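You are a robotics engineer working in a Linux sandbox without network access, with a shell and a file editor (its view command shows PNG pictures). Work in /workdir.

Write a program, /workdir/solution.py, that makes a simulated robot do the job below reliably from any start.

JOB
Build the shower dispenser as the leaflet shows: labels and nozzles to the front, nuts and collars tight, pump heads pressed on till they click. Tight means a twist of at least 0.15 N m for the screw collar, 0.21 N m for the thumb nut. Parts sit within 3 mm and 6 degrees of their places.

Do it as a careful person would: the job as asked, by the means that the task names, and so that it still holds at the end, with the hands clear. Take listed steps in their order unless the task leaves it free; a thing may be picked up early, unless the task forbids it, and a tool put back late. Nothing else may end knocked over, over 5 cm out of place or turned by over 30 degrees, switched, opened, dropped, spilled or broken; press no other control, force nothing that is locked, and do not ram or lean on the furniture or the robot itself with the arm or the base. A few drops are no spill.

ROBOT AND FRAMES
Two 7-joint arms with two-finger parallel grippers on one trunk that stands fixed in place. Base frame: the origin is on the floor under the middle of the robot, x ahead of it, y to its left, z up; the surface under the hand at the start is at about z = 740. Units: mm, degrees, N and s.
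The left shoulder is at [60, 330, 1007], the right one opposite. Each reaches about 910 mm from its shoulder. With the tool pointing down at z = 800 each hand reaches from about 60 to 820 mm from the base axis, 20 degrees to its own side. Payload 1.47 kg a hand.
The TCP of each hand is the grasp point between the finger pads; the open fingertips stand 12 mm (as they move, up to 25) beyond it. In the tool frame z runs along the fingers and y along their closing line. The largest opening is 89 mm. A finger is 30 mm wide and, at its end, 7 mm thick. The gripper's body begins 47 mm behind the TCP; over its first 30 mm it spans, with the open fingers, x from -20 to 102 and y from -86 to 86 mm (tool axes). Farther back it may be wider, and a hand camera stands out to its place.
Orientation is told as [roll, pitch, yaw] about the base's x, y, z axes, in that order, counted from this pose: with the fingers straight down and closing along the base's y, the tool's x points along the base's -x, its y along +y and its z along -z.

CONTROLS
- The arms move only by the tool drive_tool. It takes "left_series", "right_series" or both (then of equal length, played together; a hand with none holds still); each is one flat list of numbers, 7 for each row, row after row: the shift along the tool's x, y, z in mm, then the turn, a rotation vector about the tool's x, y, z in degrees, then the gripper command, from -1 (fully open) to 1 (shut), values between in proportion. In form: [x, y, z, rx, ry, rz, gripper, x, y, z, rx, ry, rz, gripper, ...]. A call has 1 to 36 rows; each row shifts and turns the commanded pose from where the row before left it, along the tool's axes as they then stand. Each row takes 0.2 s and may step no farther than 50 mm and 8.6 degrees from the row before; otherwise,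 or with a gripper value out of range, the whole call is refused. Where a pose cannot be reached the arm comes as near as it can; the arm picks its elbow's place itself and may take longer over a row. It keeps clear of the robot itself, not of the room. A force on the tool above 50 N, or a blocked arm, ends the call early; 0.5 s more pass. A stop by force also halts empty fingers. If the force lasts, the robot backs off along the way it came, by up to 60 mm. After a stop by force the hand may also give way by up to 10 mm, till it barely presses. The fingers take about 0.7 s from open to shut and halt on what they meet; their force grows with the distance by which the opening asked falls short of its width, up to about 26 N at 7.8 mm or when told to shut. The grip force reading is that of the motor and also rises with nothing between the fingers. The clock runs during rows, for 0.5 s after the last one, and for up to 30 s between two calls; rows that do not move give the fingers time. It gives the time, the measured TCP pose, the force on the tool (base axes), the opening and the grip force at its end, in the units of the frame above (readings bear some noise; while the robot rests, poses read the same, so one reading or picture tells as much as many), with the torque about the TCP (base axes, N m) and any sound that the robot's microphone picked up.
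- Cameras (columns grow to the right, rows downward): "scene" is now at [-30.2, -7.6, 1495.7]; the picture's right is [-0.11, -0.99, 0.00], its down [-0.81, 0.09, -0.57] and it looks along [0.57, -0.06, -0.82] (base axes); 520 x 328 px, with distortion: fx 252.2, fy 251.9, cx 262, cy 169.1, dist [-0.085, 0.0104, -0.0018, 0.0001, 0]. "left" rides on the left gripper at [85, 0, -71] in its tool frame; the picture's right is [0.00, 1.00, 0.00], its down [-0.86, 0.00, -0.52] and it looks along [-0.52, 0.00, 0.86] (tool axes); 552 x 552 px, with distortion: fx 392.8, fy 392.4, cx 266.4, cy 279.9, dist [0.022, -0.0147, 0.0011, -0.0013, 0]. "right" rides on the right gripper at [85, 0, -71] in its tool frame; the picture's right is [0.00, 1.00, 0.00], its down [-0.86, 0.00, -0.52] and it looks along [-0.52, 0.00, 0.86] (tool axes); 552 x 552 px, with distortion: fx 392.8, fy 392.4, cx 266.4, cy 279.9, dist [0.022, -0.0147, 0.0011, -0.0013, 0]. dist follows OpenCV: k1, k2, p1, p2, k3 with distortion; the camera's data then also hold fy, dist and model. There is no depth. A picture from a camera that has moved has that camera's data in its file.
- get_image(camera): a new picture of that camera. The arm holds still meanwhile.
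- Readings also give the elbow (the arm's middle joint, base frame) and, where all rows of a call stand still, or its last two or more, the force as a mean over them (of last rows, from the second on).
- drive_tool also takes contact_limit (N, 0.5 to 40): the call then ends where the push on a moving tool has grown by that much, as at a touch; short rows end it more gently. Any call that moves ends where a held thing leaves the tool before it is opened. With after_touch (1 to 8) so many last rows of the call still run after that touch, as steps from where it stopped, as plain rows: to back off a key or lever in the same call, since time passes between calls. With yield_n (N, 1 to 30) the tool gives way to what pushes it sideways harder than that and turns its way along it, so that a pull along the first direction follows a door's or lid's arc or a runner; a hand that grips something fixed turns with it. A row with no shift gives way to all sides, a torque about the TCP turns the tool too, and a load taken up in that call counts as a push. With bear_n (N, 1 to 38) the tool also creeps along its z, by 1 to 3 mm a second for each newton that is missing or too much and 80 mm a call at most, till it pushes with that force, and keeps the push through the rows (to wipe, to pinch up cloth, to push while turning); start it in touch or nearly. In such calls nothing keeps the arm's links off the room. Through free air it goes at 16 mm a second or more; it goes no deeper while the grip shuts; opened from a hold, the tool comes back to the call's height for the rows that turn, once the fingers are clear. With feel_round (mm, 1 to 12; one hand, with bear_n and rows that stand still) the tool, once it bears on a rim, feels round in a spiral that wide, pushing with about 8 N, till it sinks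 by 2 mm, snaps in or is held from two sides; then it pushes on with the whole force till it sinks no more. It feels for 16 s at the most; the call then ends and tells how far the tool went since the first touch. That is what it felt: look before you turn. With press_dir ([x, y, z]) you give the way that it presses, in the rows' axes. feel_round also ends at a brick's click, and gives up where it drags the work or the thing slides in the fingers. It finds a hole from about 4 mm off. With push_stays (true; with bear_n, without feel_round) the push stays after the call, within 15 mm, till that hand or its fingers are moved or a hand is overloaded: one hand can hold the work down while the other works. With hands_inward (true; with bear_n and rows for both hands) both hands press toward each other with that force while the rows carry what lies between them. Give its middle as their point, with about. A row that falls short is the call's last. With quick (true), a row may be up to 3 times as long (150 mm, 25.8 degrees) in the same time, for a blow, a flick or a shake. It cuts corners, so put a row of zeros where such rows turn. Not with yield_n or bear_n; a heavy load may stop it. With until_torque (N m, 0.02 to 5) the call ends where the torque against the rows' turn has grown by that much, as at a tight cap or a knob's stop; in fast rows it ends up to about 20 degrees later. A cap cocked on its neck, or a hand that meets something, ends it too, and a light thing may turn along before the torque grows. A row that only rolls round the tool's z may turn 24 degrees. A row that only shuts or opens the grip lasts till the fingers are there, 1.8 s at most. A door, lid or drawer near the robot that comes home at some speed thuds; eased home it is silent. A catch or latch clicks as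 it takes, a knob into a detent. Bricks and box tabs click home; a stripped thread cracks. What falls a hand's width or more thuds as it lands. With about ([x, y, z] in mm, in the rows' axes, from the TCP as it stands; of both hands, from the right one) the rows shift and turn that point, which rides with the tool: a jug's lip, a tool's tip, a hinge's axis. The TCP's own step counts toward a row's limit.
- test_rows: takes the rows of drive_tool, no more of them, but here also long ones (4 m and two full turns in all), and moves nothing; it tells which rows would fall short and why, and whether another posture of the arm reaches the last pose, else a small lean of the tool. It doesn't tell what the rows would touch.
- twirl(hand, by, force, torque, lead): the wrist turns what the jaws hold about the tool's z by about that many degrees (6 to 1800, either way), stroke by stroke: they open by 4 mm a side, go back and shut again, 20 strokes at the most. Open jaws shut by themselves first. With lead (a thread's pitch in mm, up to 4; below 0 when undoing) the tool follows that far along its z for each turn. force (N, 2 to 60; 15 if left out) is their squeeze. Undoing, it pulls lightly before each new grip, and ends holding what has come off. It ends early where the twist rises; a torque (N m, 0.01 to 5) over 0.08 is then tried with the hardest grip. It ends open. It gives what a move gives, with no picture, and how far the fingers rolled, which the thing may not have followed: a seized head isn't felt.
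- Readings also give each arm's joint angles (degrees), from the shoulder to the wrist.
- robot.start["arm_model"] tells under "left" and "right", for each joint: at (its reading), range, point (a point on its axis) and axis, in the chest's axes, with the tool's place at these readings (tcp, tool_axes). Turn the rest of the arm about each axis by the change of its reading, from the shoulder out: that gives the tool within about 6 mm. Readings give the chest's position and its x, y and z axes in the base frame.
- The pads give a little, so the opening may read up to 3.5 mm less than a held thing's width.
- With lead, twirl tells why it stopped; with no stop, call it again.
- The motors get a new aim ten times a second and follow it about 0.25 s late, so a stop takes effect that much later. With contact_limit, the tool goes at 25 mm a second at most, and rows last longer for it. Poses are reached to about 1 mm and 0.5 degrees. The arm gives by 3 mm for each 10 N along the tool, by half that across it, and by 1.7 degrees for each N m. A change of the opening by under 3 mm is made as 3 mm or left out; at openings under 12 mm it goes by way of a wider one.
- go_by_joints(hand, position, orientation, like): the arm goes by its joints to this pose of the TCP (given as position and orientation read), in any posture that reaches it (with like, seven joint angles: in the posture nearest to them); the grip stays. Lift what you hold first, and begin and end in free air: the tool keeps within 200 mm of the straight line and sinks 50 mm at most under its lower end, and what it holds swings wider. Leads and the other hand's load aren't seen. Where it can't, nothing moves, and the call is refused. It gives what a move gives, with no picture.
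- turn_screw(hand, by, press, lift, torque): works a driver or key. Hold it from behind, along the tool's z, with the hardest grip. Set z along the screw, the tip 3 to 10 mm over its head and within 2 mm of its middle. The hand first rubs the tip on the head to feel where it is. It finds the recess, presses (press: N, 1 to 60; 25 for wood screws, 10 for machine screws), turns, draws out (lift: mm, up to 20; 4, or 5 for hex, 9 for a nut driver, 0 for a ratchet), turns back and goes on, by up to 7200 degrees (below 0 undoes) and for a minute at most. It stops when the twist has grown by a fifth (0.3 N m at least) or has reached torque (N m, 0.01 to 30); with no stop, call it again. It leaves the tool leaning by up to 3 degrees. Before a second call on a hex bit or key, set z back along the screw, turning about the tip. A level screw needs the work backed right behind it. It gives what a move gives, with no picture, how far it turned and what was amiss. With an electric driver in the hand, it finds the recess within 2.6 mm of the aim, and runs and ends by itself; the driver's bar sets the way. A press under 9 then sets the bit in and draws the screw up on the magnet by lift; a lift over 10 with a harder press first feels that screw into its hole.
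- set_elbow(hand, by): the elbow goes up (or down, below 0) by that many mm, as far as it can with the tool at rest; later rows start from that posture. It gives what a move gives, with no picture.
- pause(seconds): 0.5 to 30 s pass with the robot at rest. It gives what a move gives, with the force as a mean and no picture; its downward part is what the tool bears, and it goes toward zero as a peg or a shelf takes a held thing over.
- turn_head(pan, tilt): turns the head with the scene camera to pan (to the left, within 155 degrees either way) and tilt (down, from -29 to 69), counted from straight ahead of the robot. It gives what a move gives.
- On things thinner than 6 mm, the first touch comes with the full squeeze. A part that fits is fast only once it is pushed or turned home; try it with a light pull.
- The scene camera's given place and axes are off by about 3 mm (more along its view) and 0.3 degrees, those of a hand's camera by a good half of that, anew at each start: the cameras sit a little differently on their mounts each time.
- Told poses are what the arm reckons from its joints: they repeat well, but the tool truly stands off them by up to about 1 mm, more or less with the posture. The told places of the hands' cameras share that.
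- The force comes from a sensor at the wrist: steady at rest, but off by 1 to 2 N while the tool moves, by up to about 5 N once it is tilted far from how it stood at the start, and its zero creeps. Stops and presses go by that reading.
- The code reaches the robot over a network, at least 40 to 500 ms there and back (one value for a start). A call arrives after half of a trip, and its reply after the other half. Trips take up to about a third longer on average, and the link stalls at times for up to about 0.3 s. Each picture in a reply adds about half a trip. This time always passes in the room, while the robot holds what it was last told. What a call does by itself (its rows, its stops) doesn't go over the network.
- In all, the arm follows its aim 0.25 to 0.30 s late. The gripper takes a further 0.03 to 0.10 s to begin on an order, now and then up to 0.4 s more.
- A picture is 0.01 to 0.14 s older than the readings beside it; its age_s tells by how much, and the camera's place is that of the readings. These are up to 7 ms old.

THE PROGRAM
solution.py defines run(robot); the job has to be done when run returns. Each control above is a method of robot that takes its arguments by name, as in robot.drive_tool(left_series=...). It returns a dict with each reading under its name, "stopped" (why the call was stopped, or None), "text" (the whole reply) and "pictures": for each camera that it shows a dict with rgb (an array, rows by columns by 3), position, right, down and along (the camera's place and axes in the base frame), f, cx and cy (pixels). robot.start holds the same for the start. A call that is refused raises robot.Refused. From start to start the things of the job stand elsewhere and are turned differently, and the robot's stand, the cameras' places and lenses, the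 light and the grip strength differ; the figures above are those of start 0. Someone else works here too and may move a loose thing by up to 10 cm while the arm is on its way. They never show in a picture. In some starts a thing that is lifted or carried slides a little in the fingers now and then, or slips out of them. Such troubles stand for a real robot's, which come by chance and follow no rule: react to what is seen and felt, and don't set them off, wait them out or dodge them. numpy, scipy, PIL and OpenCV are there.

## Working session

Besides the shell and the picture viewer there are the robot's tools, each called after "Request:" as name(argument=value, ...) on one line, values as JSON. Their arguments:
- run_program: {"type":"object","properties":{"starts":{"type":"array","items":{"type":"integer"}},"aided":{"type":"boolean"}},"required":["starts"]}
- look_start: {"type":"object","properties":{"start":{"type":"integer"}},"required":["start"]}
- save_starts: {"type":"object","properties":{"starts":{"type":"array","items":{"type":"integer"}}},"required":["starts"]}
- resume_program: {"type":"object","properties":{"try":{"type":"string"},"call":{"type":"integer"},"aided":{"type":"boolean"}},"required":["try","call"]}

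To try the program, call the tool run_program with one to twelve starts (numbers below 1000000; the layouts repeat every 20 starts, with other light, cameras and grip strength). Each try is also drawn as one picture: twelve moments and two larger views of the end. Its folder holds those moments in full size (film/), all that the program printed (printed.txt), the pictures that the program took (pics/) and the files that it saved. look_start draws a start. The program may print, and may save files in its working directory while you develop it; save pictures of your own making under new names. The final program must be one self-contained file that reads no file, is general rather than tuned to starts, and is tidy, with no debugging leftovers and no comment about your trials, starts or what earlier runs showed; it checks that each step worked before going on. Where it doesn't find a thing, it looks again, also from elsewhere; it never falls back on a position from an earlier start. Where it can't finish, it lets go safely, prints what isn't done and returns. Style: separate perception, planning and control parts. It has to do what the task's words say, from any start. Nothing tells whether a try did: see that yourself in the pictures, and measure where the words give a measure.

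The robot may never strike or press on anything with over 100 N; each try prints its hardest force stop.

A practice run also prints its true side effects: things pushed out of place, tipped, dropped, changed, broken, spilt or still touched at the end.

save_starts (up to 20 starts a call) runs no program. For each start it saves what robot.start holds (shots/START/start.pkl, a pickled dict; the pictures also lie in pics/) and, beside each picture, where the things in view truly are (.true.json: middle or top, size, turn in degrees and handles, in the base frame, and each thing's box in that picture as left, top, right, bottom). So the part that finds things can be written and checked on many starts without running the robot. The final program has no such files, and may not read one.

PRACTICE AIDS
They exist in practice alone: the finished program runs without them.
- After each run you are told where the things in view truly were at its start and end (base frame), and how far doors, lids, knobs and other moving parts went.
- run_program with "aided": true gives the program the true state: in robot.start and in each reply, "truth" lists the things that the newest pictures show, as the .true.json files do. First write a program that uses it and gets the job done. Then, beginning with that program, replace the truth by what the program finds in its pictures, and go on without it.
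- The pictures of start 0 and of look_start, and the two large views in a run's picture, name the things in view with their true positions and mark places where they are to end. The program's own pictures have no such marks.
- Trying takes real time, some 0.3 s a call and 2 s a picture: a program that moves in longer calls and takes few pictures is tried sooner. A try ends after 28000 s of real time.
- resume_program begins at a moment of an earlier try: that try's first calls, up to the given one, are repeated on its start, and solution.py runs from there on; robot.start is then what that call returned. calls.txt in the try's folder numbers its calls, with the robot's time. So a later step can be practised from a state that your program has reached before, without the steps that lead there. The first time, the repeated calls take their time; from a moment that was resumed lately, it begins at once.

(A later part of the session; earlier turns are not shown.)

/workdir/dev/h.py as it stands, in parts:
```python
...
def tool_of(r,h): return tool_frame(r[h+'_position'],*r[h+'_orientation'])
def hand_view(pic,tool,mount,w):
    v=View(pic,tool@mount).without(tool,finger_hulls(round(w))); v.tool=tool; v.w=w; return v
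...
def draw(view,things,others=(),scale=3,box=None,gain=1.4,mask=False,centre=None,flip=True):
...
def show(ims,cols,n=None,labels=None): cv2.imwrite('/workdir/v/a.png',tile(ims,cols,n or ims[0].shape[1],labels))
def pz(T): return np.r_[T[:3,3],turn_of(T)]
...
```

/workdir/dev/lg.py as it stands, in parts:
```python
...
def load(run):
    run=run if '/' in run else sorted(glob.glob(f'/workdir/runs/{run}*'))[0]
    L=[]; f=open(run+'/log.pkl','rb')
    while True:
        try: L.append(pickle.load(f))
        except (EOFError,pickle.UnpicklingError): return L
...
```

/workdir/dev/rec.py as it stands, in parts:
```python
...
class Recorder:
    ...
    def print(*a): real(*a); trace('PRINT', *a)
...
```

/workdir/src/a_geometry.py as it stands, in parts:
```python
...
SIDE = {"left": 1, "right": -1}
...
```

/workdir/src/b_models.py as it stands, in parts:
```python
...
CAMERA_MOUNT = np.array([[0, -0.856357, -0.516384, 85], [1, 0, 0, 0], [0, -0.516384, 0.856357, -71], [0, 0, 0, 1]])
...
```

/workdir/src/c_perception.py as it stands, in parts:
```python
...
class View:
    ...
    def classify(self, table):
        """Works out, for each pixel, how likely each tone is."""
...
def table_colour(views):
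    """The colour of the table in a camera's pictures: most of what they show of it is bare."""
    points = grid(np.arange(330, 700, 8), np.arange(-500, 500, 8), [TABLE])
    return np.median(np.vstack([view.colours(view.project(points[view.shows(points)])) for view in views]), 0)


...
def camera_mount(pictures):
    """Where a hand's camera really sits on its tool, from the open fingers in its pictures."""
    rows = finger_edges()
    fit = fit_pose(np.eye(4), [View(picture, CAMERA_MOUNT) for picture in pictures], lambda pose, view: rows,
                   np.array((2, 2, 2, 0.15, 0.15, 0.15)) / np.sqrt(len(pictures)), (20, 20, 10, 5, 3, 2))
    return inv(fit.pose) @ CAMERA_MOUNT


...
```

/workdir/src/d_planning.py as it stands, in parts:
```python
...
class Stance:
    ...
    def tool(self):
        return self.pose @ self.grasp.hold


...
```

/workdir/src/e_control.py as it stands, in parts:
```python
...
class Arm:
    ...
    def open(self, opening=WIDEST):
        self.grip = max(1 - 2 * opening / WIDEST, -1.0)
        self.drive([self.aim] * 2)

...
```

Request:
run_program(starts=[20,28,29,2,17,14])

```text
start 20: the program ran to its end; ended at 2306 s after 1018 calls; force stops 0; side effects: none; picture: runs/026_start20/film.png
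truly, at the start (base frame, mm): shampoo refill bottle middle [564.0, 248.0, 801.0], turned 118.0 degrees; pump insert middle [480.0, -484.0, 815.0], turned -68.0 degrees; shampoo tag middle [385.0, 242.0, 765.0], turned -70.0 degrees; conditioner refill bottle middle [544.0, 386.0, 801.0], turned -34.0 degrees; pump insert middle [531.0, -463.0, 815.0], turned -68.0 degrees; conditioner tag middle [348.0, 345.0, 765.0], turned -70.0 degrees; body wash refill bottle middle [616.0, 148.0, 801.0], turned -172.0 degrees; pump insert middle [582.0, -443.0, 815.0], turned -68.0 degrees; body wash tag middle [367.0, 293.0, 765.0], turned -70.0 degrees; locking bar middle [369.0, -5.0, 754.0], turned -102.0 degrees; screw collar middle [456.0, -172.0, 748.0], turned -98.0 degrees; pump head middle [541.0, -263.0, 749.0], turned -34.0 degrees; screw collar middle [346.0, -274.0, 748.0], turned -59.0 degrees; pump head middle [496.0, -355.0, 749.0], turned 66.0 degrees; screw collar middle [420.0, -341.0, 748.0], turned 122.0 degrees; pump head middle [349.0, -195.0, 749.0], turned -23.0 degrees
truly, at the end (base frame, mm): shampoo refill bottle middle [572.0, 18.0, 807.0], turned -88.0 degrees; shampoo tag middle [524.0, 17.0, 766.0], turned 90.0 degrees; conditioner refill bottle middle [572.0, -50.0, 807.0], turned -88.0 degrees; conditioner tag middle [524.0, -51.0, 766.0], turned 89.0 degrees; body wash refill bottle middle [572.0, -118.0, 807.0], turned -89.0 degrees; pump insert middle [571.0, -118.0, 838.0], turned -89.0 degrees; body wash tag middle [524.0, -118.0, 766.0], turned 90.0 degrees; locking bar middle [571.0, -51.0, 849.0], turned -90.0 degrees; screw collar middle [572.0, 18.0, 865.0], turned -112.0 degrees; pump head middle [561.0, 18.0, 903.0],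 turned -90.0 degrees; screw collar middle [572.0, -50.0, 865.0], turned -61.0 degrees; pump head middle [560.0, -118.0, 903.0], turned -90.0 degrees; screw collar middle [572.0, -118.0, 865.0], turned 135.0 degrees; pump head middle [560.0, -50.0, 903.0], turned -90.0 degrees; thumb nut middle [572.0, -172.0, 859.0], turned -59.0 degrees; thumb nut middle [572.0, 72.0, 859.0], turned -110.0 degrees
Trouble: the pump head is no longer where it was.
The dispenser is built.

start 28: the program ran to its end; ended at 4870 s after 2173 calls; force stops 0; side effects: none; picture: runs/026_start28/film.png
truly, at the start (base frame, mm): shampoo refill bottle middle [544.0, 304.0, 801.0], turned -54.0 degrees; pump insert middle [555.0, -366.0, 815.0], turned -122.0 degrees; shampoo tag middle [381.0, 305.0, 765.0], turned -67.0 degrees; conditioner refill bottle middle [469.0, 397.0, 801.0], turned -127.0 degrees; pump insert middle [601.0, -395.0, 815.0], turned -122.0 degrees; conditioner tag middle [339.0, 406.0, 765.0], turned -67.0 degrees; body wash refill bottle middle [528.0, 554.0, 801.0], turned 53.0 degrees; pump insert middle [648.0, -423.0, 815.0], turned -122.0 degrees; body wash tag middle [360.0, 356.0, 765.0], turned -67.0 degrees; locking bar middle [387.0, 72.0, 754.0], turned -80.0 degrees; screw collar middle [337.0, -170.0, 748.0], turned -102.0 degrees; pump head middle [650.0, -136.0, 749.0], turned -94.0 degrees; screw collar middle [339.0, -275.0, 748.0], turned 90.0 degrees; pump head middle [575.0, -163.0, 749.0], turned -97.0 degrees; screw collar middle [419.0, -377.0, 748.0], turned -102.0 degrees; pump head middle [434.0, -237.0, 749.0], turned -13.0 degrees
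truly, at the end (base frame, mm): shampoo refill bottle middle [572.0, 68.0, 807.0], turned -89.0 degrees; pump insert middle [571.0, -68.0, 838.0], turned -148.0 degrees; shampoo tag middle [381.0, 305.0, 765.0], turned -67.0 degrees; conditioner refill bottle middle [572.0, 0.0, 807.0], turned -90.0 degrees; pump insert middle [573.0, -1.0, 838.0], turned -123.0 degrees; conditioner tag middle [339.0, 406.0, 765.0], turned -67.0 degrees; body wash refill bottle middle [571.0, -68.0, 807.0], turned -90.0 degrees; pump insert middle [572.0, 68.0, 838.0], turned -119.0 degrees; body wash tag middle [360.0, 356.0, 765.0], turned -67.0 degrees; locking bar middle [572.0, -1.0, 849.0], turned 90.0 degrees; screw collar middle [572.0, 68.0, 865.0], turned -121.0 degrees; pump head middle [615.0, -344.0, 749.0], turned -120.0 degrees; screw collar middle [571.0, -68.0, 865.0], turned 86.0 degrees; pump head middle [561.0, -1.0, 903.0], turned -89.0 degrees; screw collar middle [572.0, 0.0, 865.0], turned -134.0 degrees; pump head middle [561.0, 68.0, 903.0], turned -90.0 degrees
Trouble: the left arm stopped in row 5 (left hand): the held thing left the tool; the commanded pose is now the measured one.
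Trouble: the right arm stopped in row 23 (right hand): the held thing left the tool; the commanded pose is now the measured one.
Trouble: no pump head is to be found.
Trouble: there is no way to take the pump head to its place.
Trouble: no pump head is to be found.
Trouble: no pump head is to be found.
Trouble: there is no way to take the pump head to its place.
Trouble: no pump head is to be found.
Trouble: no pump head is to be found.
Not done: head of the blue bottle, orange tag, green tag, blue tag.

start 29: the program ran to its end; ended at 3123 s after 1631 calls; force stops 0; side effects: none; picture: runs/026_start29/film.png
truly, at the start (base frame, mm): shampoo refill bottle middle [673.0, 239.0, 801.0], turned 69.0 degrees; pump insert middle [478.0, -449.0, 815.0], turned -66.0 degrees; shampoo tag middle [371.0, 347.0, 765.0], turned -89.0 degrees; conditioner refill bottle middle [484.0, 430.0, 801.0], turned -165.0 degrees; pump insert middle [528.0, -427.0, 815.0], turned -66.0 degrees; conditioner tag middle [369.0, 457.0, 765.0], turned -89.0 degrees; body wash refill bottle middle [276.0, 65.0, 801.0], turned -3.0 degrees; pump insert middle [579.0, -405.0, 815.0], turned -66.0 degrees; body wash tag middle [370.0, 402.0, 765.0], turned -89.0 degrees; locking bar middle [398.0, 9.0, 754.0], turned -90.0 degrees; screw collar middle [349.0, -219.0, 748.0], turned -98.0 degrees; pump head middle [483.0, -186.0, 749.0], turned -66.0 degrees; screw collar middle [357.0, -339.0, 748.0], turned -101.0 degrees; pump head middle [567.0, -271.0, 749.0], turned -13.0 degrees; screw collar middle [272.0, -368.0, 748.0], turned -3.0 degrees; pump head middle [408.0, -226.0, 749.0], turned -53.0 degrees
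truly, at the end (base frame, mm): shampoo refill bottle middle [522.0, 68.0, 807.0], turned -88.0 degrees; pump insert middle [522.0, 68.0, 838.0], turned -73.0 degrees; shampoo tag middle [474.0, 68.0, 766.0], turned 90.0 degrees; conditioner refill bottle middle [522.0, 1.0, 807.0], turned -90.0 degrees; conditioner tag middle [474.0, 0.0, 766.0], turned 90.0 degrees; body wash refill bottle middle [522.0, -68.0, 807.0], turned -88.0 degrees; pump insert middle [522.0, 1.0, 838.0], turned -79.0 degrees; body wash tag middle [440.0, -70.0, 753.0], turned 90.0 degrees; locking bar middle [522.0, 0.0, 849.0], turned 90.0 degrees; screw collar middle [522.0, 68.0, 865.0], turned -109.0 degrees; pump head middle [511.0, -69.0, 903.0], turned -88.0 degrees; screw collar middle [522.0, 1.0, 865.0], turned -90.0 degrees; pump head middle [511.0, 1.0, 903.0], turned -90.0 degrees; screw collar middle [522.0, -68.0, 865.0], turned -35.0 degrees; pump head middle [510.0, 68.0, 903.0], turned -90.0 degrees; thumb nut middle [522.0, -122.0, 859.0], turned -107.0 degrees
Trouble: the blue tag does not sit in its place.
Trouble: the label of the blue tag is not to be seen.
Trouble: the label of the blue tag is not to be seen.
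Trouble: the label of the blue tag is not to be seen.
Trouble: the label of the blue tag is not to be seen.
Trouble: the label of the blue tag is not to be seen.
Trouble: the label of the blue tag is not to be seen.
Trouble: the label of the blue tag is not to be seen.
Not done: blue tag.

start 2: the program ran to its end; ended at 6680 s after 2704 calls; force stops 0; side effects: sd head1 on the floor; picture: runs/026_start2/film.png
truly, at the start (base frame, mm): shampoo refill bottle middle [555.0, 189.0, 801.0], turned -9.0 degrees; pump insert middle [571.0, -495.0, 815.0], turned -55.0 degrees; shampoo tag middle [340.0, 213.0, 765.0], turned -80.0 degrees; conditioner refill bottle middle [594.0, 277.0, 801.0], turned 11.0 degrees; pump insert middle [616.0, -463.0, 815.0], turned -55.0 degrees; conditioner tag middle [322.0, 321.0, 765.0], turned -80.0 degrees; body wash refill bottle middle [456.0, 283.0, 801.0], turned -32.0 degrees; body wash tag middle [331.0, 267.0, 765.0], turned -80.0 degrees; locking bar middle [346.0, -8.0, 754.0], turned -99.0 degrees; screw collar middle [358.0, -241.0, 748.0], turned 82.0 degrees; pump head middle [596.0, -261.0, 749.0], turned -73.0 degrees; screw collar middle [332.0, -328.0, 748.0], turned -114.0 degrees; pump head middle [580.0, -357.0, 749.0], turned -52.0 degrees; screw collar middle [440.0, -348.0, 748.0], turned -60.0 degrees; pump head middle [478.0, -252.0, 749.0], turned -40.0 degrees; thumb nut middle [437.0, 189.0, 747.0], turned 62.0 degrees
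truly, at the end (base frame, mm): shampoo refill bottle middle [572.0, 18.0, 807.0], turned -88.0 degrees; pump insert middle [572.0, 18.0, 838.0], turned -60.0 degrees; shampoo tag middle [340.0, 213.0, 765.0], turned -80.0 degrees; conditioner refill bottle middle [572.0, -50.0, 807.0], turned -89.0 degrees; pump insert middle [573.0, -118.0, 838.0], turned -76.0 degrees; conditioner tag middle [322.0, 321.0, 765.0], turned -80.0 degrees; body wash refill bottle middle [572.0, -118.0, 807.0], turned -89.0 degrees; pump insert middle [572.0, -49.0, 838.0], turned -73.0 degrees; body wash tag middle [331.0, 267.0, 765.0], turned -80.0 degrees; locking bar middle [572.0, -51.0, 849.0], turned -90.0 degrees; screw collar middle [572.0, 18.0, 865.0], turned 80.0 degrees; pump head middle [561.0, 18.0, 903.0], turned -90.0 degrees; screw collar middle [572.0, -118.0, 865.0], turned -105.0 degrees; screw collar middle [572.0, -50.0, 865.0], turned -41.0 degrees; pump head middle [370.0, -43.0, 749.0], turned -177.0 degrees; thumb nut middle [572.0, 72.0, 859.0], turned 36.0 degrees
Trouble: the right arm stopped in row 27 (right hand): the held thing left the tool; the commanded pose is now the measured one.
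Trouble: the right arm stopped in row 19 (right hand): the held thing left the tool; the commanded pose is now the measured one.
Trouble: there is no way to take the pump head to its place.
Trouble: there is no way to take the pump head to its place.
Trouble: there is no way to take the pump head to its place.
Trouble: there is no way to take the pump head to its place.
Trouble: there is no way to take the pump head to its place.
Trouble: there is no way to take the pump head to its place.
Trouble: there is no way to take the pump head to its place.
Trouble: there is no way to take the pump head to its place.
Not done: head of the green bottle, head of the blue bottle, orange tag, green tag, blue tag.

start 17: the program ran to its end; ended at 7021 s after 3195 calls; force stops 0; side effects: sd head1 is still touched; picture: runs/026_start17/film.png
truly, at the start (base frame, mm): shampoo refill bottle middle [766.0, 314.0, 801.0], turned -49.0 degrees; pump insert middle [649.0, -394.0, 815.0], turned -111.0 degrees; shampoo tag middle [506.0, 286.0, 765.0], turned -65.0 degrees; conditioner refill bottle middle [701.0, 74.0, 801.0], turned 67.0 degrees; pump insert middle [700.0, -414.0, 815.0], turned -111.0 degrees; conditioner tag middle [460.0, 386.0, 765.0], turned -65.0 degrees; body wash refill bottle middle [570.0, 180.0, 801.0], turned -144.0 degrees; body wash tag middle [483.0, 336.0, 765.0], turned -65.0 degrees; locking bar middle [460.0, 51.0, 754.0], turned -96.0 degrees; screw collar middle [400.0, -189.0, 748.0], turned -59.0 degrees; pump head middle [703.0, -144.0, 749.0], turned -78.0 degrees; screw collar middle [449.0, -284.0, 748.0], turned -80.0 degrees; pump head middle [596.0, -159.0, 749.0], turned -92.0 degrees; screw collar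 middle [377.0, -358.0, 748.0], turned -97.0 degrees; pump head middle [626.0, -232.0, 749.0], turned -6.0 degrees; thumb nut middle [529.0, 3.0, 747.0], turned -74.0 degrees
truly, at the end (base frame, mm): shampoo refill bottle middle [622.0, 67.0, 807.0], turned -90.0 degrees; pump insert middle [622.0, 67.0, 838.0], turned -136.0 degrees; shampoo tag middle [506.0, 286.0, 765.0], turned -65.0 degrees; conditioner refill bottle middle [621.0, 0.0, 807.0], turned -90.0 degrees; pump insert middle [622.0, -68.0, 838.0], turned -132.0 degrees; conditioner tag middle [460.0, 386.0, 765.0], turned -65.0 degrees; body wash refill bottle middle [622.0, -68.0, 807.0], turned -88.0 degrees; body wash tag middle [483.0, 336.0, 765.0], turned -65.0 degrees; locking bar middle [622.0, -1.0, 849.0], turned -90.0 degrees; screw collar middle [622.0, 67.0, 865.0], turned -74.0 degrees; pump head middle [611.0, 67.0, 903.0], turned -90.0 degrees; screw collar middle [621.0, 0.0, 865.0], turned -76.0 degrees; screw collar middle [622.0, -68.0, 865.0], turned -128.0 degrees; pump head middle [611.0, 0.0, 903.0], turned -90.0 degrees; thumb nut middle [622.0, 122.0, 859.0], turned -105.0 degrees; thumb nut middle [622.0, -122.0, 859.0], turned -124.0 degrees
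Trouble: the head of the orange bottle does not sit in its place.
Trouble: the pump head does not come free.
Trouble: the pump head is no longer where it was.
Trouble: there is no way to take the pump head to its place.
Trouble: no pump head is to be found.
Trouble: no pump head is to be found.
Trouble: no pump head is to be found.
Trouble: the pump head is no longer where it was.
Trouble: no pump head is to be found.
Trouble: no pump head is to be found.
Trouble: no pump head is to be found.
Not done: head of the blue bottle, orange tag, green tag, blue tag.

start 14: the program ran to its end; ended at 2120 s after 1043 calls; force stops 0; side effects: none; picture: runs/026_start14/film.png
truly, at the start (base frame, mm): shampoo refill bottle middle [570.0, 141.0, 801.0], turned -156.0 degrees; shampoo tag middle [564.0, 287.0, 765.0], turned -66.0 degrees; conditioner refill bottle middle [673.0, 292.0, 801.0], turned -155.0 degrees; conditioner tag middle [519.0, 387.0, 765.0], turned -66.0 degrees; body wash refill bottle middle [764.0, 378.0, 801.0], turned -107.0 degrees; pump insert middle [817.0, -398.0, 815.0], turned -64.0 degrees; body wash tag middle [541.0, 337.0, 765.0], turned -66.0 degrees; locking bar middle [480.0, 9.0, 754.0], turned -84.0 degrees; screw collar middle [523.0, -348.0, 748.0], turned -102.0 degrees; pump head middle [687.0, -248.0, 749.0], turned 100.0 degrees; screw collar middle [484.0, -212.0, 748.0], turned -61.0 degrees; pump head middle [618.0, -331.0, 749.0], turned -128.0 degrees; screw collar middle [443.0, -389.0, 748.0], turned -113.0 degrees; pump head middle [495.0, -278.0, 749.0], turned -12.0 degrees; thumb nut middle [657.0, 147.0, 747.0], turned 52.0 degrees; thumb nut middle [572.0, -203.0, 747.0], turned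 -55.0 degrees
truly, at the end (base frame, mm): shampoo refill bottle middle [672.0, 18.0, 807.0], turned -88.0 degrees; shampoo tag middle [624.0, 18.0, 766.0], turned -90.0 degrees; conditioner refill bottle middle [672.0, -50.0, 807.0], turned -89.0 degrees; conditioner tag middle [624.0, -49.0, 766.0], turned -90.0 degrees; body wash refill bottle middle [672.0, -118.0, 807.0], turned -89.0 degrees; pump insert middle [672.0, -118.0, 838.0], turned -89.0 degrees; body wash tag middle [624.0, -118.0, 766.0], turned -90.0 degrees; locking bar middle [672.0, -51.0, 849.0], turned 90.0 degrees; screw collar middle [672.0, -118.0, 865.0], turned -163.0 degrees; pump head middle [661.0, 17.0, 903.0], turned -89.0 degrees; screw collar middle [672.0, 18.0, 865.0], turned -71.0 degrees; pump head middle [661.0, -50.0, 903.0], turned -90.0 degrees; screw collar middle [672.0, -50.0, 865.0], turned -147.0 degrees; pump head middle [661.0, -118.0, 903.0], turned -90.0 degrees; thumb nut middle [672.0, 72.0, 859.0], turned 67.0 degrees; thumb nut middle [672.0, -172.0, 859.0], turned -113.0 degrees
Trouble: the thumb nut is no longer where it was.
The dispenser is built.
```

```bash
cd /workdir; cp -r src dev/src_026; grep -n "PLAN head of the orange" runs/026_start17/trace.txt | head -1; awk '/PLAN head of the orange/{f=1} f' runs/026_start17/trace.txt | head -90 | cut -c1-230
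```

```text
198:714 PLAN head of the orange bottle left 0.6 [486.2,-194.4,749.4] 0.2 tilt 0.0
714 PLAN head of the orange bottle left 0.6 [486.2,-194.4,749.4] 0.2 tilt 0.0
719 sight 0.62 0.62 154 [-0.9,0.4,-1.7,0.,0.,-7.4]
725 sight 0.67 0.69 153 [0.1,-0.7,-1.4,0.,0.,0.1]
728 sight 0.68 0.73 151 [0.,-0.7,-1.4,0.,0.,-1.4]
730 width 21.6 [0.,-0.3,0.4,0.1,0.1,-0.3]
732 gripped 0.63 [0.,-0.1,-0.3] [-0.1,0.,0.,0.,0.,-0.1]
742 held 0.65 0.62 104 [0.5,0.,-0.5,0.,0.,0.] [0.,0.,0.] [0.,-0.3,0.3]
742 built 0.67 707 [0.1,0.8,-1.8,0.,0.,0.1]
742 on 1.00 21 [0.4,-0.3,0.3] [0.5,-0.3]
745 held 0.65 0.65 104 [0.5,0.,-0.6,0.,0.,0.1] [0.,0.,0.] [0.,-0.6,1.1]
745 built 0.70 1363 [0.4,-0.2,-2.,0.,0.,0.]
745 on 0.80 40 [0.,-0.1,0.1] [0.1,-0.1]
750 touch h=6.4 [1.,0.] [-1.1,-0.6,-0.1] 
751 touch h=-0.7 [1.3,-0.3] [-6.2,0.6,16.5] snap
755 confirm 0.84 157 [1.5,-0.1,-1.8,0.,0.,7.]
755 PRINT Trouble: the head of the orange bottle does not sit in its place.
814 seek pump head 14.7 [609.1,66.7,911.8] 0.0
838 identify pump head [(32, 0, 903), (14, 0, 911), (6, 89, 770), (6, 89, 770), (6, 179, 771), (5, 89, 770), (4, 89, 770), (3, 180, 771), (2, 0, 771), (2, 0, 771), (44, 0, 904), (36, 0, 904), (25, 0, 907), (7, 77, 772)]
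838 survey 23 []
839 PLAN head of the orange bottle left 0.1 [610.9,66.2,904.3] 0.9 tilt 0.0
844 sight 0.79 0.79 152 [0.4,0.3,0.3,0.,0.,1.2]
850 sight 0.81 0.81 153 [0.,-0.1,-0.2,0.,0.,0.1]
857 sight 0.83 0.83 150 [0.1,-0.1,-0.2,0.,0.,1.4]
859 width 21.9 [-0.1,0.,0.4,-0.1,-0.1,0.]
861 gripped 0.75 [-0.2,0.,0.2] [-0.1,0.,0.,0.,0.,-0.7]
866 touch h=1.1 [0.5,-0.3] [0.1,-0.3,-0.6] 
867 touch h=1.0 [0.6,-0.1] [0.1,-0.5,-1.3] 
868 felt None
868 touch h=1.0 [2.3,1.3] [-8.3,-8.1,7.1] 
869 PRINT Trouble: the pump head does not come free.
871 HEARD pop
881 HEARD thud
938 still pump head 6.1
938 seek pump head 8.3 [610.6,69.,911.8] 0.0
962 identify pump head [(8, 0, 903), (6, 89, 770), (6, 0, 911), (4, 180, 771), (4, 89, 770), (4, 89, 770), (4, 89, 770), (3, 180, 771), (3, 0, 771), (2, 0, 771), (9, 6, 903), (8, 7, 910), (6, 1, 910), (6, 88, 771)]
962 survey 22 ['pump head']
1032 seek pump head 6.4 [610.7,68.2,911.8] 0.0
1056 identify pump head [(8, 0, 903), (6, 0, 911), (6, 89, 770), (4, 89, 770), (4, 89, 770), (4, 89, 770), (2, 180, 771), (2, 180, 771), (2, 0, 771), (2, 0, 771), (8, 8, 912), (7, 3, 904), (6, 2, 911), (6, 93, 773)]
1056 seek pump head 5.6 [562.1,112.2,770.1] 90.0
1080 identify pump head [(5, 89, 770), (5, 180, 771), (3, 0, 771), (3, 89, 770), (3, 89, 770), (3, 89, 770), (3, 0, 771), (2, 180, 771), (6, 168, 768), (6, 84, 769), (4, 7, 771), (2, 96, 770)]
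1080 survey 22 ['pump head']
1080 short left
1081 PLAN head of the orange bottle left 2.5 [395.8,240.3,749.3] 0.5 tilt 0.0
1086 sight 0.77 0.78 153 [-0.4,0.4,0.2,0.,0.,0.4]
1092 sight 0.72 0.66 153 [-0.1,0.1,0.1,0.,0.,0.1]
1099 sight 0.68 0.75 151 [0.1,0.3,0.4,0.,0.,-0.4]
1101 width 21.9 [-0.4,-0.4,-0.2,0.1,-0.1,0.2]
1103 gripped 0.84 [0.5,0.,0.5] [-0.1,0.,0.,0.,0.,0.3]
1109 held 0.87 0.87 107 [-0.3,0.,0.6,0.,0.,0.] [0.,0.,0.2] [0.,-0.3,-0.1]
1109 built 0.64 698 [1.3,-0.5,0.4,0.,0.,0.1]
1109 on 1.00 15 [0.2,0.1,0.2] [0.2,0.1]
1112 held 0.81 0.81 108 [0.1,0.,-0.1,0.,0.,0.] [0.,0.,0.] [0.,-0.4,-0.1]
1112 built 0.65 1353 [0.,0.,0.4,0.,0.,0.]
1112 on 1.00 34 [0.,-0.1,0.2] [0.1,-0.1]
1113 touch h=7.5 [0.3,-0.2] [-1.4,-0.6,-0.4] 
1114 touch h=0.2 [1.1,-0.1] [-1.1,-0.8,-1.1] snap
1118 confirm 0.77 152 [-0.1,-0.1,0.4,0.,0.,1.1]
1122 PLAN head of the green bottle right 0.5 [626.8,-232.3,749.2] 0.0 tilt 0.0
1127 sight 0.72 0.72 154 [0.,1.,-0.2,0.,0.,3.6]
1130 sight 0.40 0.06 153 [0.,0.3,-0.5,0.,0.,0.1]
1130 PRINT Trouble: the pump head is no longer where it was.
1189 seek pump head 46.1 [557.,-182.4,749.2] 0.0
1213 identify pump head [(47, 0, 749), (22, 89, 748), (20, 89, 748), (20, 179, 749), (12, 0, 749), (11, 89, 748), (9, 180, 749), (8, 89, 748), (48, 1, 749), (48, 0, 749), (23, 97, 749), (19, 97, 748)]
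1213 seek pump head 11.4 [322.5,551.8,748.1] 90.0
1239 identify pump head [(3, 89, 748), (3, 89, 748), (2, 0, 749), (2, 89, 748), (2, 0, 749), (2, 89, 748), (1, 180, 749), (1, 180, 749), (5, 100, 748), (4, 100, 749), (4, 15, 748), (2, 91, 750)]
1239 seek pump head 10.3 [610.6,-1.6,903.2] 0.0
1263 identify pump head [(8, 0, 903), (7, 0, 911), (5, 0, 771), (4, 89, 770), (4, 180, 771), (4, 89, 770), (4, 89, 770), (4, 89, 770), (3, 0, 771), (2, 180, 771), (9, 5, 901), (9, 5, 902), (7, 5, 910), (5, 3, 769)]
1263 seek pump head 9.2 [323.8,487.9,748.1] 90.0
1289 identify pump head [(4, 89, 748), (2, 89, 748), (2, 180, 749), (2, 0, 749), (2, 89, 748), (1, 180, 749), (1, 89, 748), (1, 0, 749), (5, 89, 749), (4, 101, 751), (3, 92, 749), (3, 176, 749)]
1289 survey 22 ['pump head']
1359 seek pump head 9.9 [558.3,-181.7,771.2] 0.0
1383 identify pump head [(28, 0, 749), (9, 0, 771), (8, 180, 771), (8, 89, 770), (7, 89, 770), (6, 0, 771), (6, 89, 770), (5, 179, 771), (5, 89, 770), (1, 0, 749), (28, 0, 749), (11, 5, 770), (11, 176, 770), (10, 6, 771)]
1383 seek pump head 9.0 [610.4,-1.6,903.2] 0.0
1407 identify pump head [(8, 0, 903), (7, 0, 911), (5, 0, 771), (4, 179, 771), (4, 89, 770), (3, 0, 771), (3, 179, 771), (3, 89, 770), (3, 89, 770), (3, 89, 770), (10, 5, 902), (10, 4, 902), (8, 5, 911), (5, 10, 770)]
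1407 seek pump head 5.0 [562.7,85.5,770.1] 90.0
1431 identify pump head [(4, 89, 770), (3, 0, 771), (3, 180, 771), (2, 179, 771), (2, 89, 770), (2, 89, 770), (2, 89, 770), (2, 0, 771), (6, 78, 766), (5, 6, 769), (3, 171, 770), (3, 87, 769)]
1431 survey 22 ['pump head']
1432 PLAN head of the green bottle right 3.6 [557.6,-181.9,749.2] 0.0 tilt -15.0
1437 sight 0.83 0.82 153 [-0.3,-0.1,0.7,0.,0.,-0.2]
1440 sight 0.82 0.83 149 [-0.2,-0.3,0.6,0.,0.,0.]
1443 sight 0.83 0.83 145 [-0.2,-0.3,0.5,0.,0.,0.]
1444 width 21.9 [0.2,-0.6,-0.3,-0.1,0.1,0.1]
1446 gripped 0.90 [-0.3,-0.7,0.7] [0.,0.,0.,0.,0.,0.5]
1456 held 0.88 0.84 99 [-1.2,0.,0.9,0.1,0.,-0.2] [-0.1,0.,0.1] [0.,-0.3,0.4]
1456 built 0.68 941 [-1.,0.,0.4,0.,0.,-0.1]
1456 on 0.87 61 [1.1,0.5,0.9] [1.8,0.5]
1459 held 0.89 0.88 102 [-0.9,0.,0.6,0.,0.,-0.1] [0.,0.,0.] [0.,0.1,0.2]
1459 built 0.67 1813 [0.1,0.2,0.1,0.,0.,0.]
1459 on 0.82 84 [0.1,-0.2,0.1] [0.2,-0.2]
1464 touch h=6.4 [0.1,-0.1] [0.,-0.1,1.4] 
```

```bash
cd /workdir && cat >> dev/h.py <<'E'

def callviews(run,calls,classify=True):
    """views of the given get_image calls only (low memory)"""
    f=open(glob.glob(f'/workdir/runs/{run}*')[0]+'/log.pkl','rb'); first={'left':[],'right':[]}; want={}; i=-1; last=None
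    while i<max(calls):
        try: n,kw,r=pickle.load(f)
        except EOFError: break
        i+=1
        if n=='get_image' and kw['camera'] in first:
            h=kw['camera']; item=(r['pictures'][h],tool_of(last,h),last[h+'_gripper_width'])
            if len(first[h])<6: first[h].append(item)
            if i in calls: want[i]=(h,item)
        elif isinstance(r,dict) and 'left_position' in r: last=r
    M={h:camera_mount([p[0] for p in first[h]]) for h in SIDE if first[h]}
    C={h:table_colour([hand_view(p[0],p[1],M[h],p[2]) for p in first[h]]) for h in M}
    out={}
    for i,(h,p) in want.items():
        v=hand_view(p[0],p[1],M[h],p[2]); v.camera=h; v.call=i; v.mount=M[h]
        if classify: v.classify(C[h])
        out[i]=v
    return out
def crop(v,centre,box=300,scale=3): return draw(v,[],scale=scale,box=box,centre=np.array(centre,float))
E
cat > /tmp/d1.py <<'E'
exec(open('/workdir/dev/h.py').read())
V=callviews('026_start17',[719,725,728,732,742,745,755])
print(list(V)); print(pz(inv(CAMERA_MOUNT)@V[719].mount))
ims=[]
for i,v in V.items():
    c=V[732].tool[:3,3] if i<735 else v.tool[:3,3] if i<750 else (611,67,903)
    ims.append(crop(v,c,480,2))
show(ims,4,labels=[str(i) for i in V])
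E
python3 /tmp/d1.py; grep -n "RELAY" -A9 runs/026_start17/trace.txt | head -24 | cut -c1-200
```

```text
[719, 725, 728, 732, 742, 745, 755]
[0.49 0.73 0.04 0.02 0.04 0.02]
2:62 RELAY pump head right 0.9 [702.8,-145.,749.2] 0.0 [383.7,240.,740.] 0.0
3-67 sight 0.86 0.86 152 [-0.5,0.8,0.1,0.,0.,-1.8]
4-73 sight 0.79 0.71 150 [0.,0.,0.2,0.,0.,0.2]
5-77 sight 0.80 0.85 140 [0.3,0.,0.7,0.,0.,0.2]
6-82 width 21.9 [-0.2,0.2,-0.1,0.,0.3,0.3]
7-84 gripped 0.86 [0.3,0.1,0.5] [0.1,0.,0.,0.,0.,-0.2]
8-89 held 0.85 0.86 93 [-0.5,0.,0.5,0.,0.,-0.2] [0.,0.,0.1] [0.,0.2,0.3]
9:100 RELAY pump head right 14.7 [595.6,-160.,749.2] 0.0 [485.,-206.3,740.1] 0.0
10-105 sight 0.81 0.81 145 [-0.1,0.6,0.6,0.,0.,-0.6]
11-111 sight 0.78 0.76 145 [0.,-0.8,1.,0.,0.,-0.1]
12-118 sight 0.81 0.87 141 [-0.1,-0.8,0.9,0.,0.,0.2]
13-119 width 44.4 [-0.4,-0.2,-0.5,0.2,0.,0.]
14-121 gripped 0.93 [-0.2,-0.7,0.7] [0.3,0.1,0.,0.,0.,0.5]
15-127 held 0.81 0.88 113 [-0.9,0.,0.6,0.1,0.,-0.1] [-0.1,0.,0.2] [0.1,0.,0.5]
16-137 label [np.float64(1.0), None, None, np.float64(-0.008803930152244899)]
17-138 PLAN orange bottle left 3.7 [766.7,314.2,801.] 0.0 tilt -15.0
18-143 sight 0.68 0.69 179 [0.1,-1.2,0.9,0.,0.,-0.9]
--
31:188 RELAY green bottle left 2.0 [701.2,73.6,801.] 0.0 [635.,390.,740.] 0.0
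32-193 sight 0.77 0.77 175 [0.3,0.4,1.4,0.,0.,0.2]
33-196 sight 0.76 0.73 175 [-0.2,-0.6,1.3,0.,0.,-0.2]
34-199 sight 0.70 0.69 170 [-0.3,-0.5,1.2,0.,0.,0.]
35-200 width 45.9 [0.5,-0.1,0.2,0.2,-0.1,-0.1]
36-202 gripped 0.61 [0.,-0.1,0.8] [0.5,-0.1,0.,0.,0.,-1.7]
```

View /workdir/v/a.png

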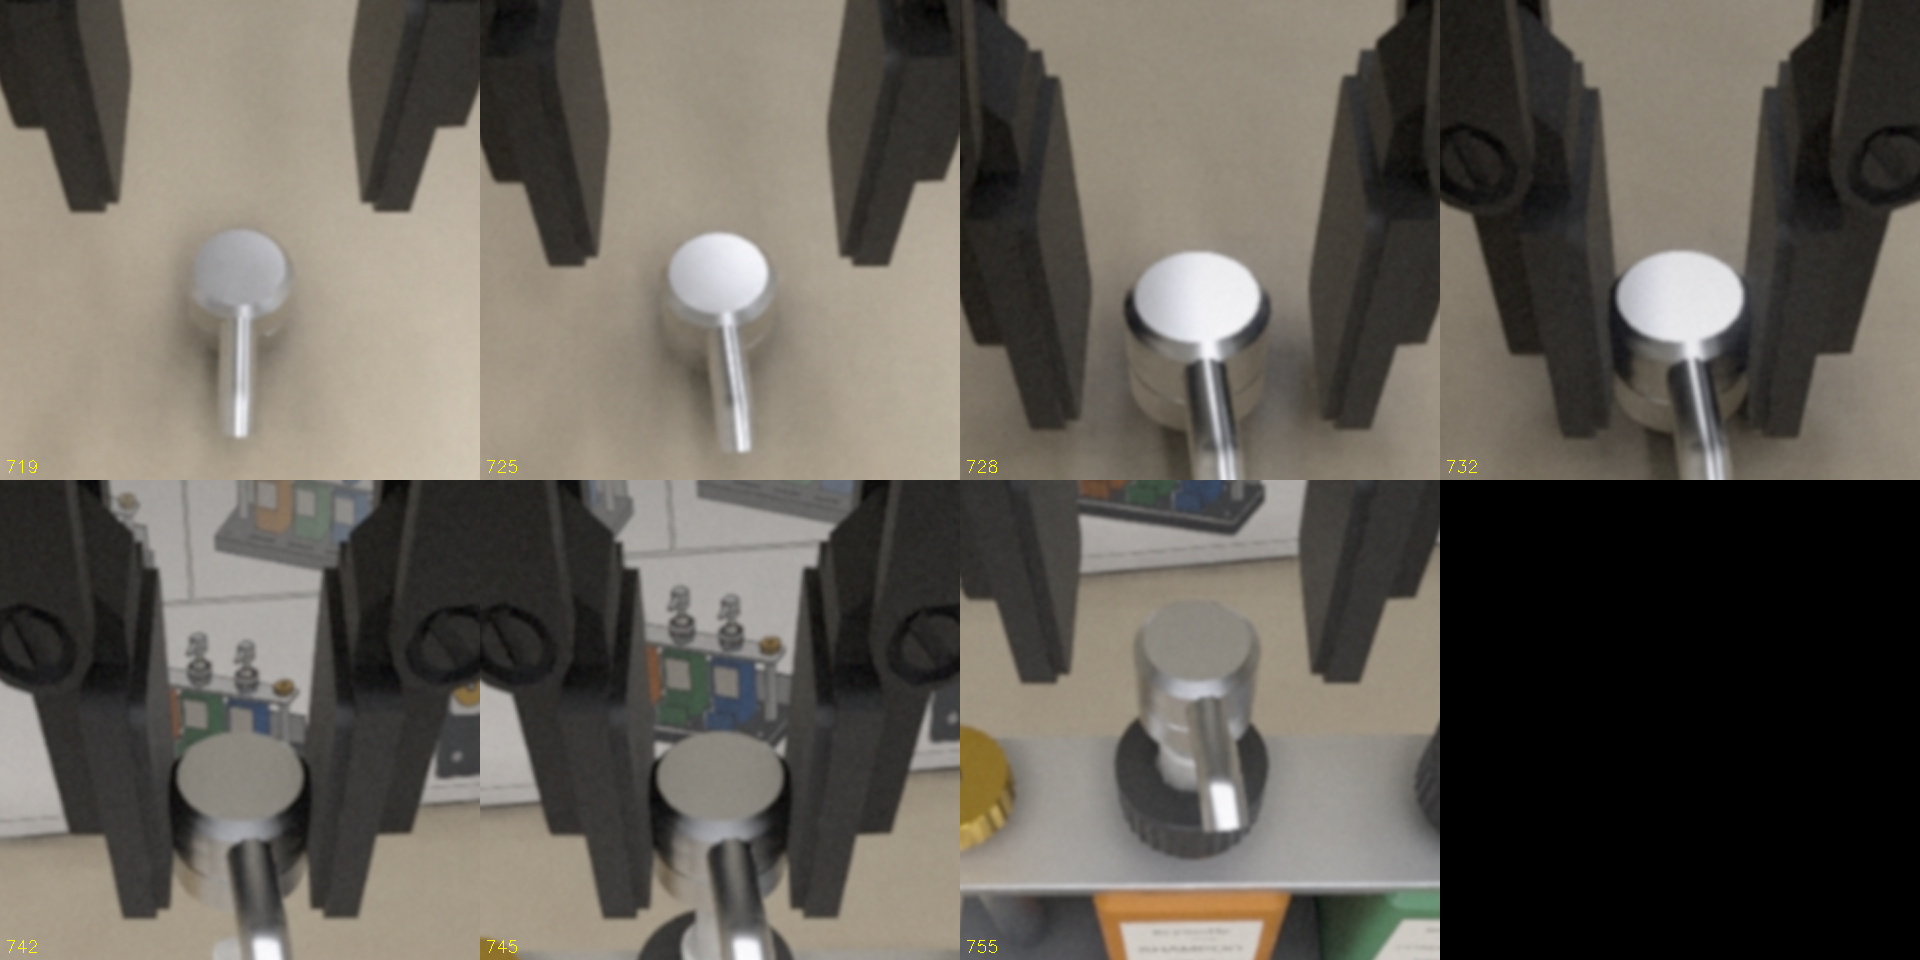

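```bash
cd /workdir && cat > dev/calls.py <<'E'
"""python3 dev/calls.py RUN A B HAND"""
import sys,pickle,glob,numpy as np
run,a,b,h=sys.argv[1],int(sys.argv[2]),int(sys.argv[3]),sys.argv[4]
f=open(glob.glob(f'/workdir/runs/{run}*')[0]+'/log.pkl','rb')
for i in range(b+1):
    n,kw,r=pickle.load(f)
    if i<a or n in('get_image','test_rows'): continue
    o={k:(len(v)//7 if 'series' in k else v) for k,v in kw.items() if k not in('like','position','orientation','press_dir')}
    if isinstance(r,str): print(i,n,o,r[:100]); continue
    print(i,n[:5],o,r[h+'_position'],r[h+'_orientation'],'F',r[h+'_force'],'w',r[h+'_gripper_width'],r.get('heard') or '',(r.get('stopped') or '')[:60])
E
python3 dev/calls.py 026_start17 859 888 left | cut -c1-220
```

```text
859 drive {'left_series': 3} [622.8, 67.5, 922.7] [0.0, 0.8, 8.5] F [-0.4, -0.9, -1.2] w 21.9  
860 pause {'seconds': 0.5} [622.8, 67.5, 922.7] [0.0, 0.8, 8.5] F [-0.3, -0.8, -1.2] w 21.9  
862 drive {'left_series': 2} [620.6, 68.3, 923.2] [0.0, 0.1, 0.7] F [0.7, -1.3, -1.7] w 21.9  
863 drive {'left_series': 1} [621.8, 67.4, 923.1] [0.0, -0.4, 0.8] F [0.1, -0.2, -0.1] w 21.9  
864 drive {'left_series': 1} [621.1, 67.2, 923.3] [0.0, 0.0, 0.2] F [0.4, 0.0, 0.6] w 21.9  
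865 drive {'left_series': 1} [621.4, 67.5, 923.3] [-0.1, -0.1, 0.7] F [0.2, -0.7, 1.7] w 21.9  
866 drive {'left_series': 5, 'contact_limit': 7} [621.6, 67.4, 923.0] [0.0, -0.2, 0.7] F [0.1, -0.3, -0.6] w 21.9  stopped in row 5 (left hand): the force on the tool changed 
867 drive {'left_series': 10, 'contact_limit': 18} [621.7, 67.6, 922.9] [-0.4, -0.5, 0.8] F [0.1, -0.5, -1.3] w 21.9  stopped in row 10 (left hand): the force on the tool changed
868 drive {'left_series': 5, 'bear_n': 20, 'feel_round': 4} [623.4, 69.0, 922.9] [-0.9, 0.2, 0.0] F [-8.3, -8.1, 7.1] w 21.9  
869 drive {'left_series': 5, 'contact_limit': 12} [622.9, 68.9, 923.3] [-0.6, 0.6, 0.0] F [-0.8, -0.9, -1.1] w 21.9  stopped in row 5 (left hand): the force on the tool changed 
870 pause {'seconds': 0.5} [623.2, 69.0, 923.3] [-0.6, 0.6, 0.0] F [-0.8, -0.8, -1.7] w 21.9  
871 drive {'left_series': 10, 'contact_limit': 12} [623.2, 70.0, 953.3] [-0.7, 0.5, 0.1] F [-0.6, -0.4, -2.3] w 21.9 pop 
872 drive {'left_series': 4} [622.9, 67.9, 956.8] [-0.1, 0.6, 5.6] F [-0.5, -0.3, -2.0] w 21.9  
873 pause {'seconds': 0.5} [623.0, 68.0, 956.8] [-0.2, 0.6, 5.6] F [-0.5, -0.3, -1.8] w 21.9  
874 drive {'left_series': 5, 'contact_limit': 4.0} [622.3, 67.7, 943.3] [-0.2, 0.6, 5.6] F [-0.5, -0.3, -1.7] w 21.9  
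875 drive {'left_series': 1} [623.4, 67.7, 942.3] [-0.1, 1.1, 6.1] F [-0.6, -0.4, -2.0] w 21.9  
876 drive {'left_series': 1} [622.4, 67.6, 943.4] [-0.2, 0.5, 6.6] F [-0.3, -0.2, -2.2] w 21.9  
877 drive {'left_series': 1} [622.2, 67.7, 941.8] [-0.1, 1.2, 6.6] F [-0.4, -0.6, -1.8] w 21.9  
878 drive {'left_series': 1} [622.2, 66.6, 943.2] [-0.1, 0.6, 6.6] F [-0.5, -0.4, -1.9] w 21.9  
879 drive {'left_series': 12, 'contact_limit': 4} [622.8, 67.2, 929.7] [-0.1, 0.6, 6.6] F [-1.0, 0.0, -0.8] w 21.9  stopped in row 10 (left hand): the force on the tool changed
880 drive {'left_series': 2} [622.5, 67.2, 929.8] [-0.1, 0.6, 6.6] F [-0.6, -0.4, -1.8] w 36.0  
881 drive {'left_series': 5} [622.1, 66.9, 979.4] [-0.1, 0.7, 6.6] F [-0.5, -0.6, -2.1] w 36.0 thud 
882 drive {'left_series': 21} [330.8, 480.0, 1101.4] [-0.1, -0.3, 69.8] F [-0.5, -0.6, -2.2] w 36.0  
883 drive {'left_series': 2} [331.0, 480.4, 1101.1] [0.0, -0.3, 69.8] F [-0.5, -0.6, -1.9] w 88.8  
884 go_by {'hand': 'left'} [330.0, 480.3, 1099.8] [0.0, -0.3, 69.8] F [-0.5, -0.5, -1.9] w 88.8  
885 drive {'left_series': 7} [300.1, 349.7, 1081.1] [-0.2, 0.1, 20.3] F [-0.7, -0.5, -1.8] w 88.8  
886 pause {'seconds': 0.5} [300.6, 349.6, 1080.8] [-0.2, 0.1, 20.4] F [-0.4, -0.6, -2.0] w 88.8  
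887 pause {'seconds': 0.5} [300.6, 349.6, 1080.8] [-0.2, 0.1, 20.4] F [-0.5, -0.5, -2.0] w 88.8  
```

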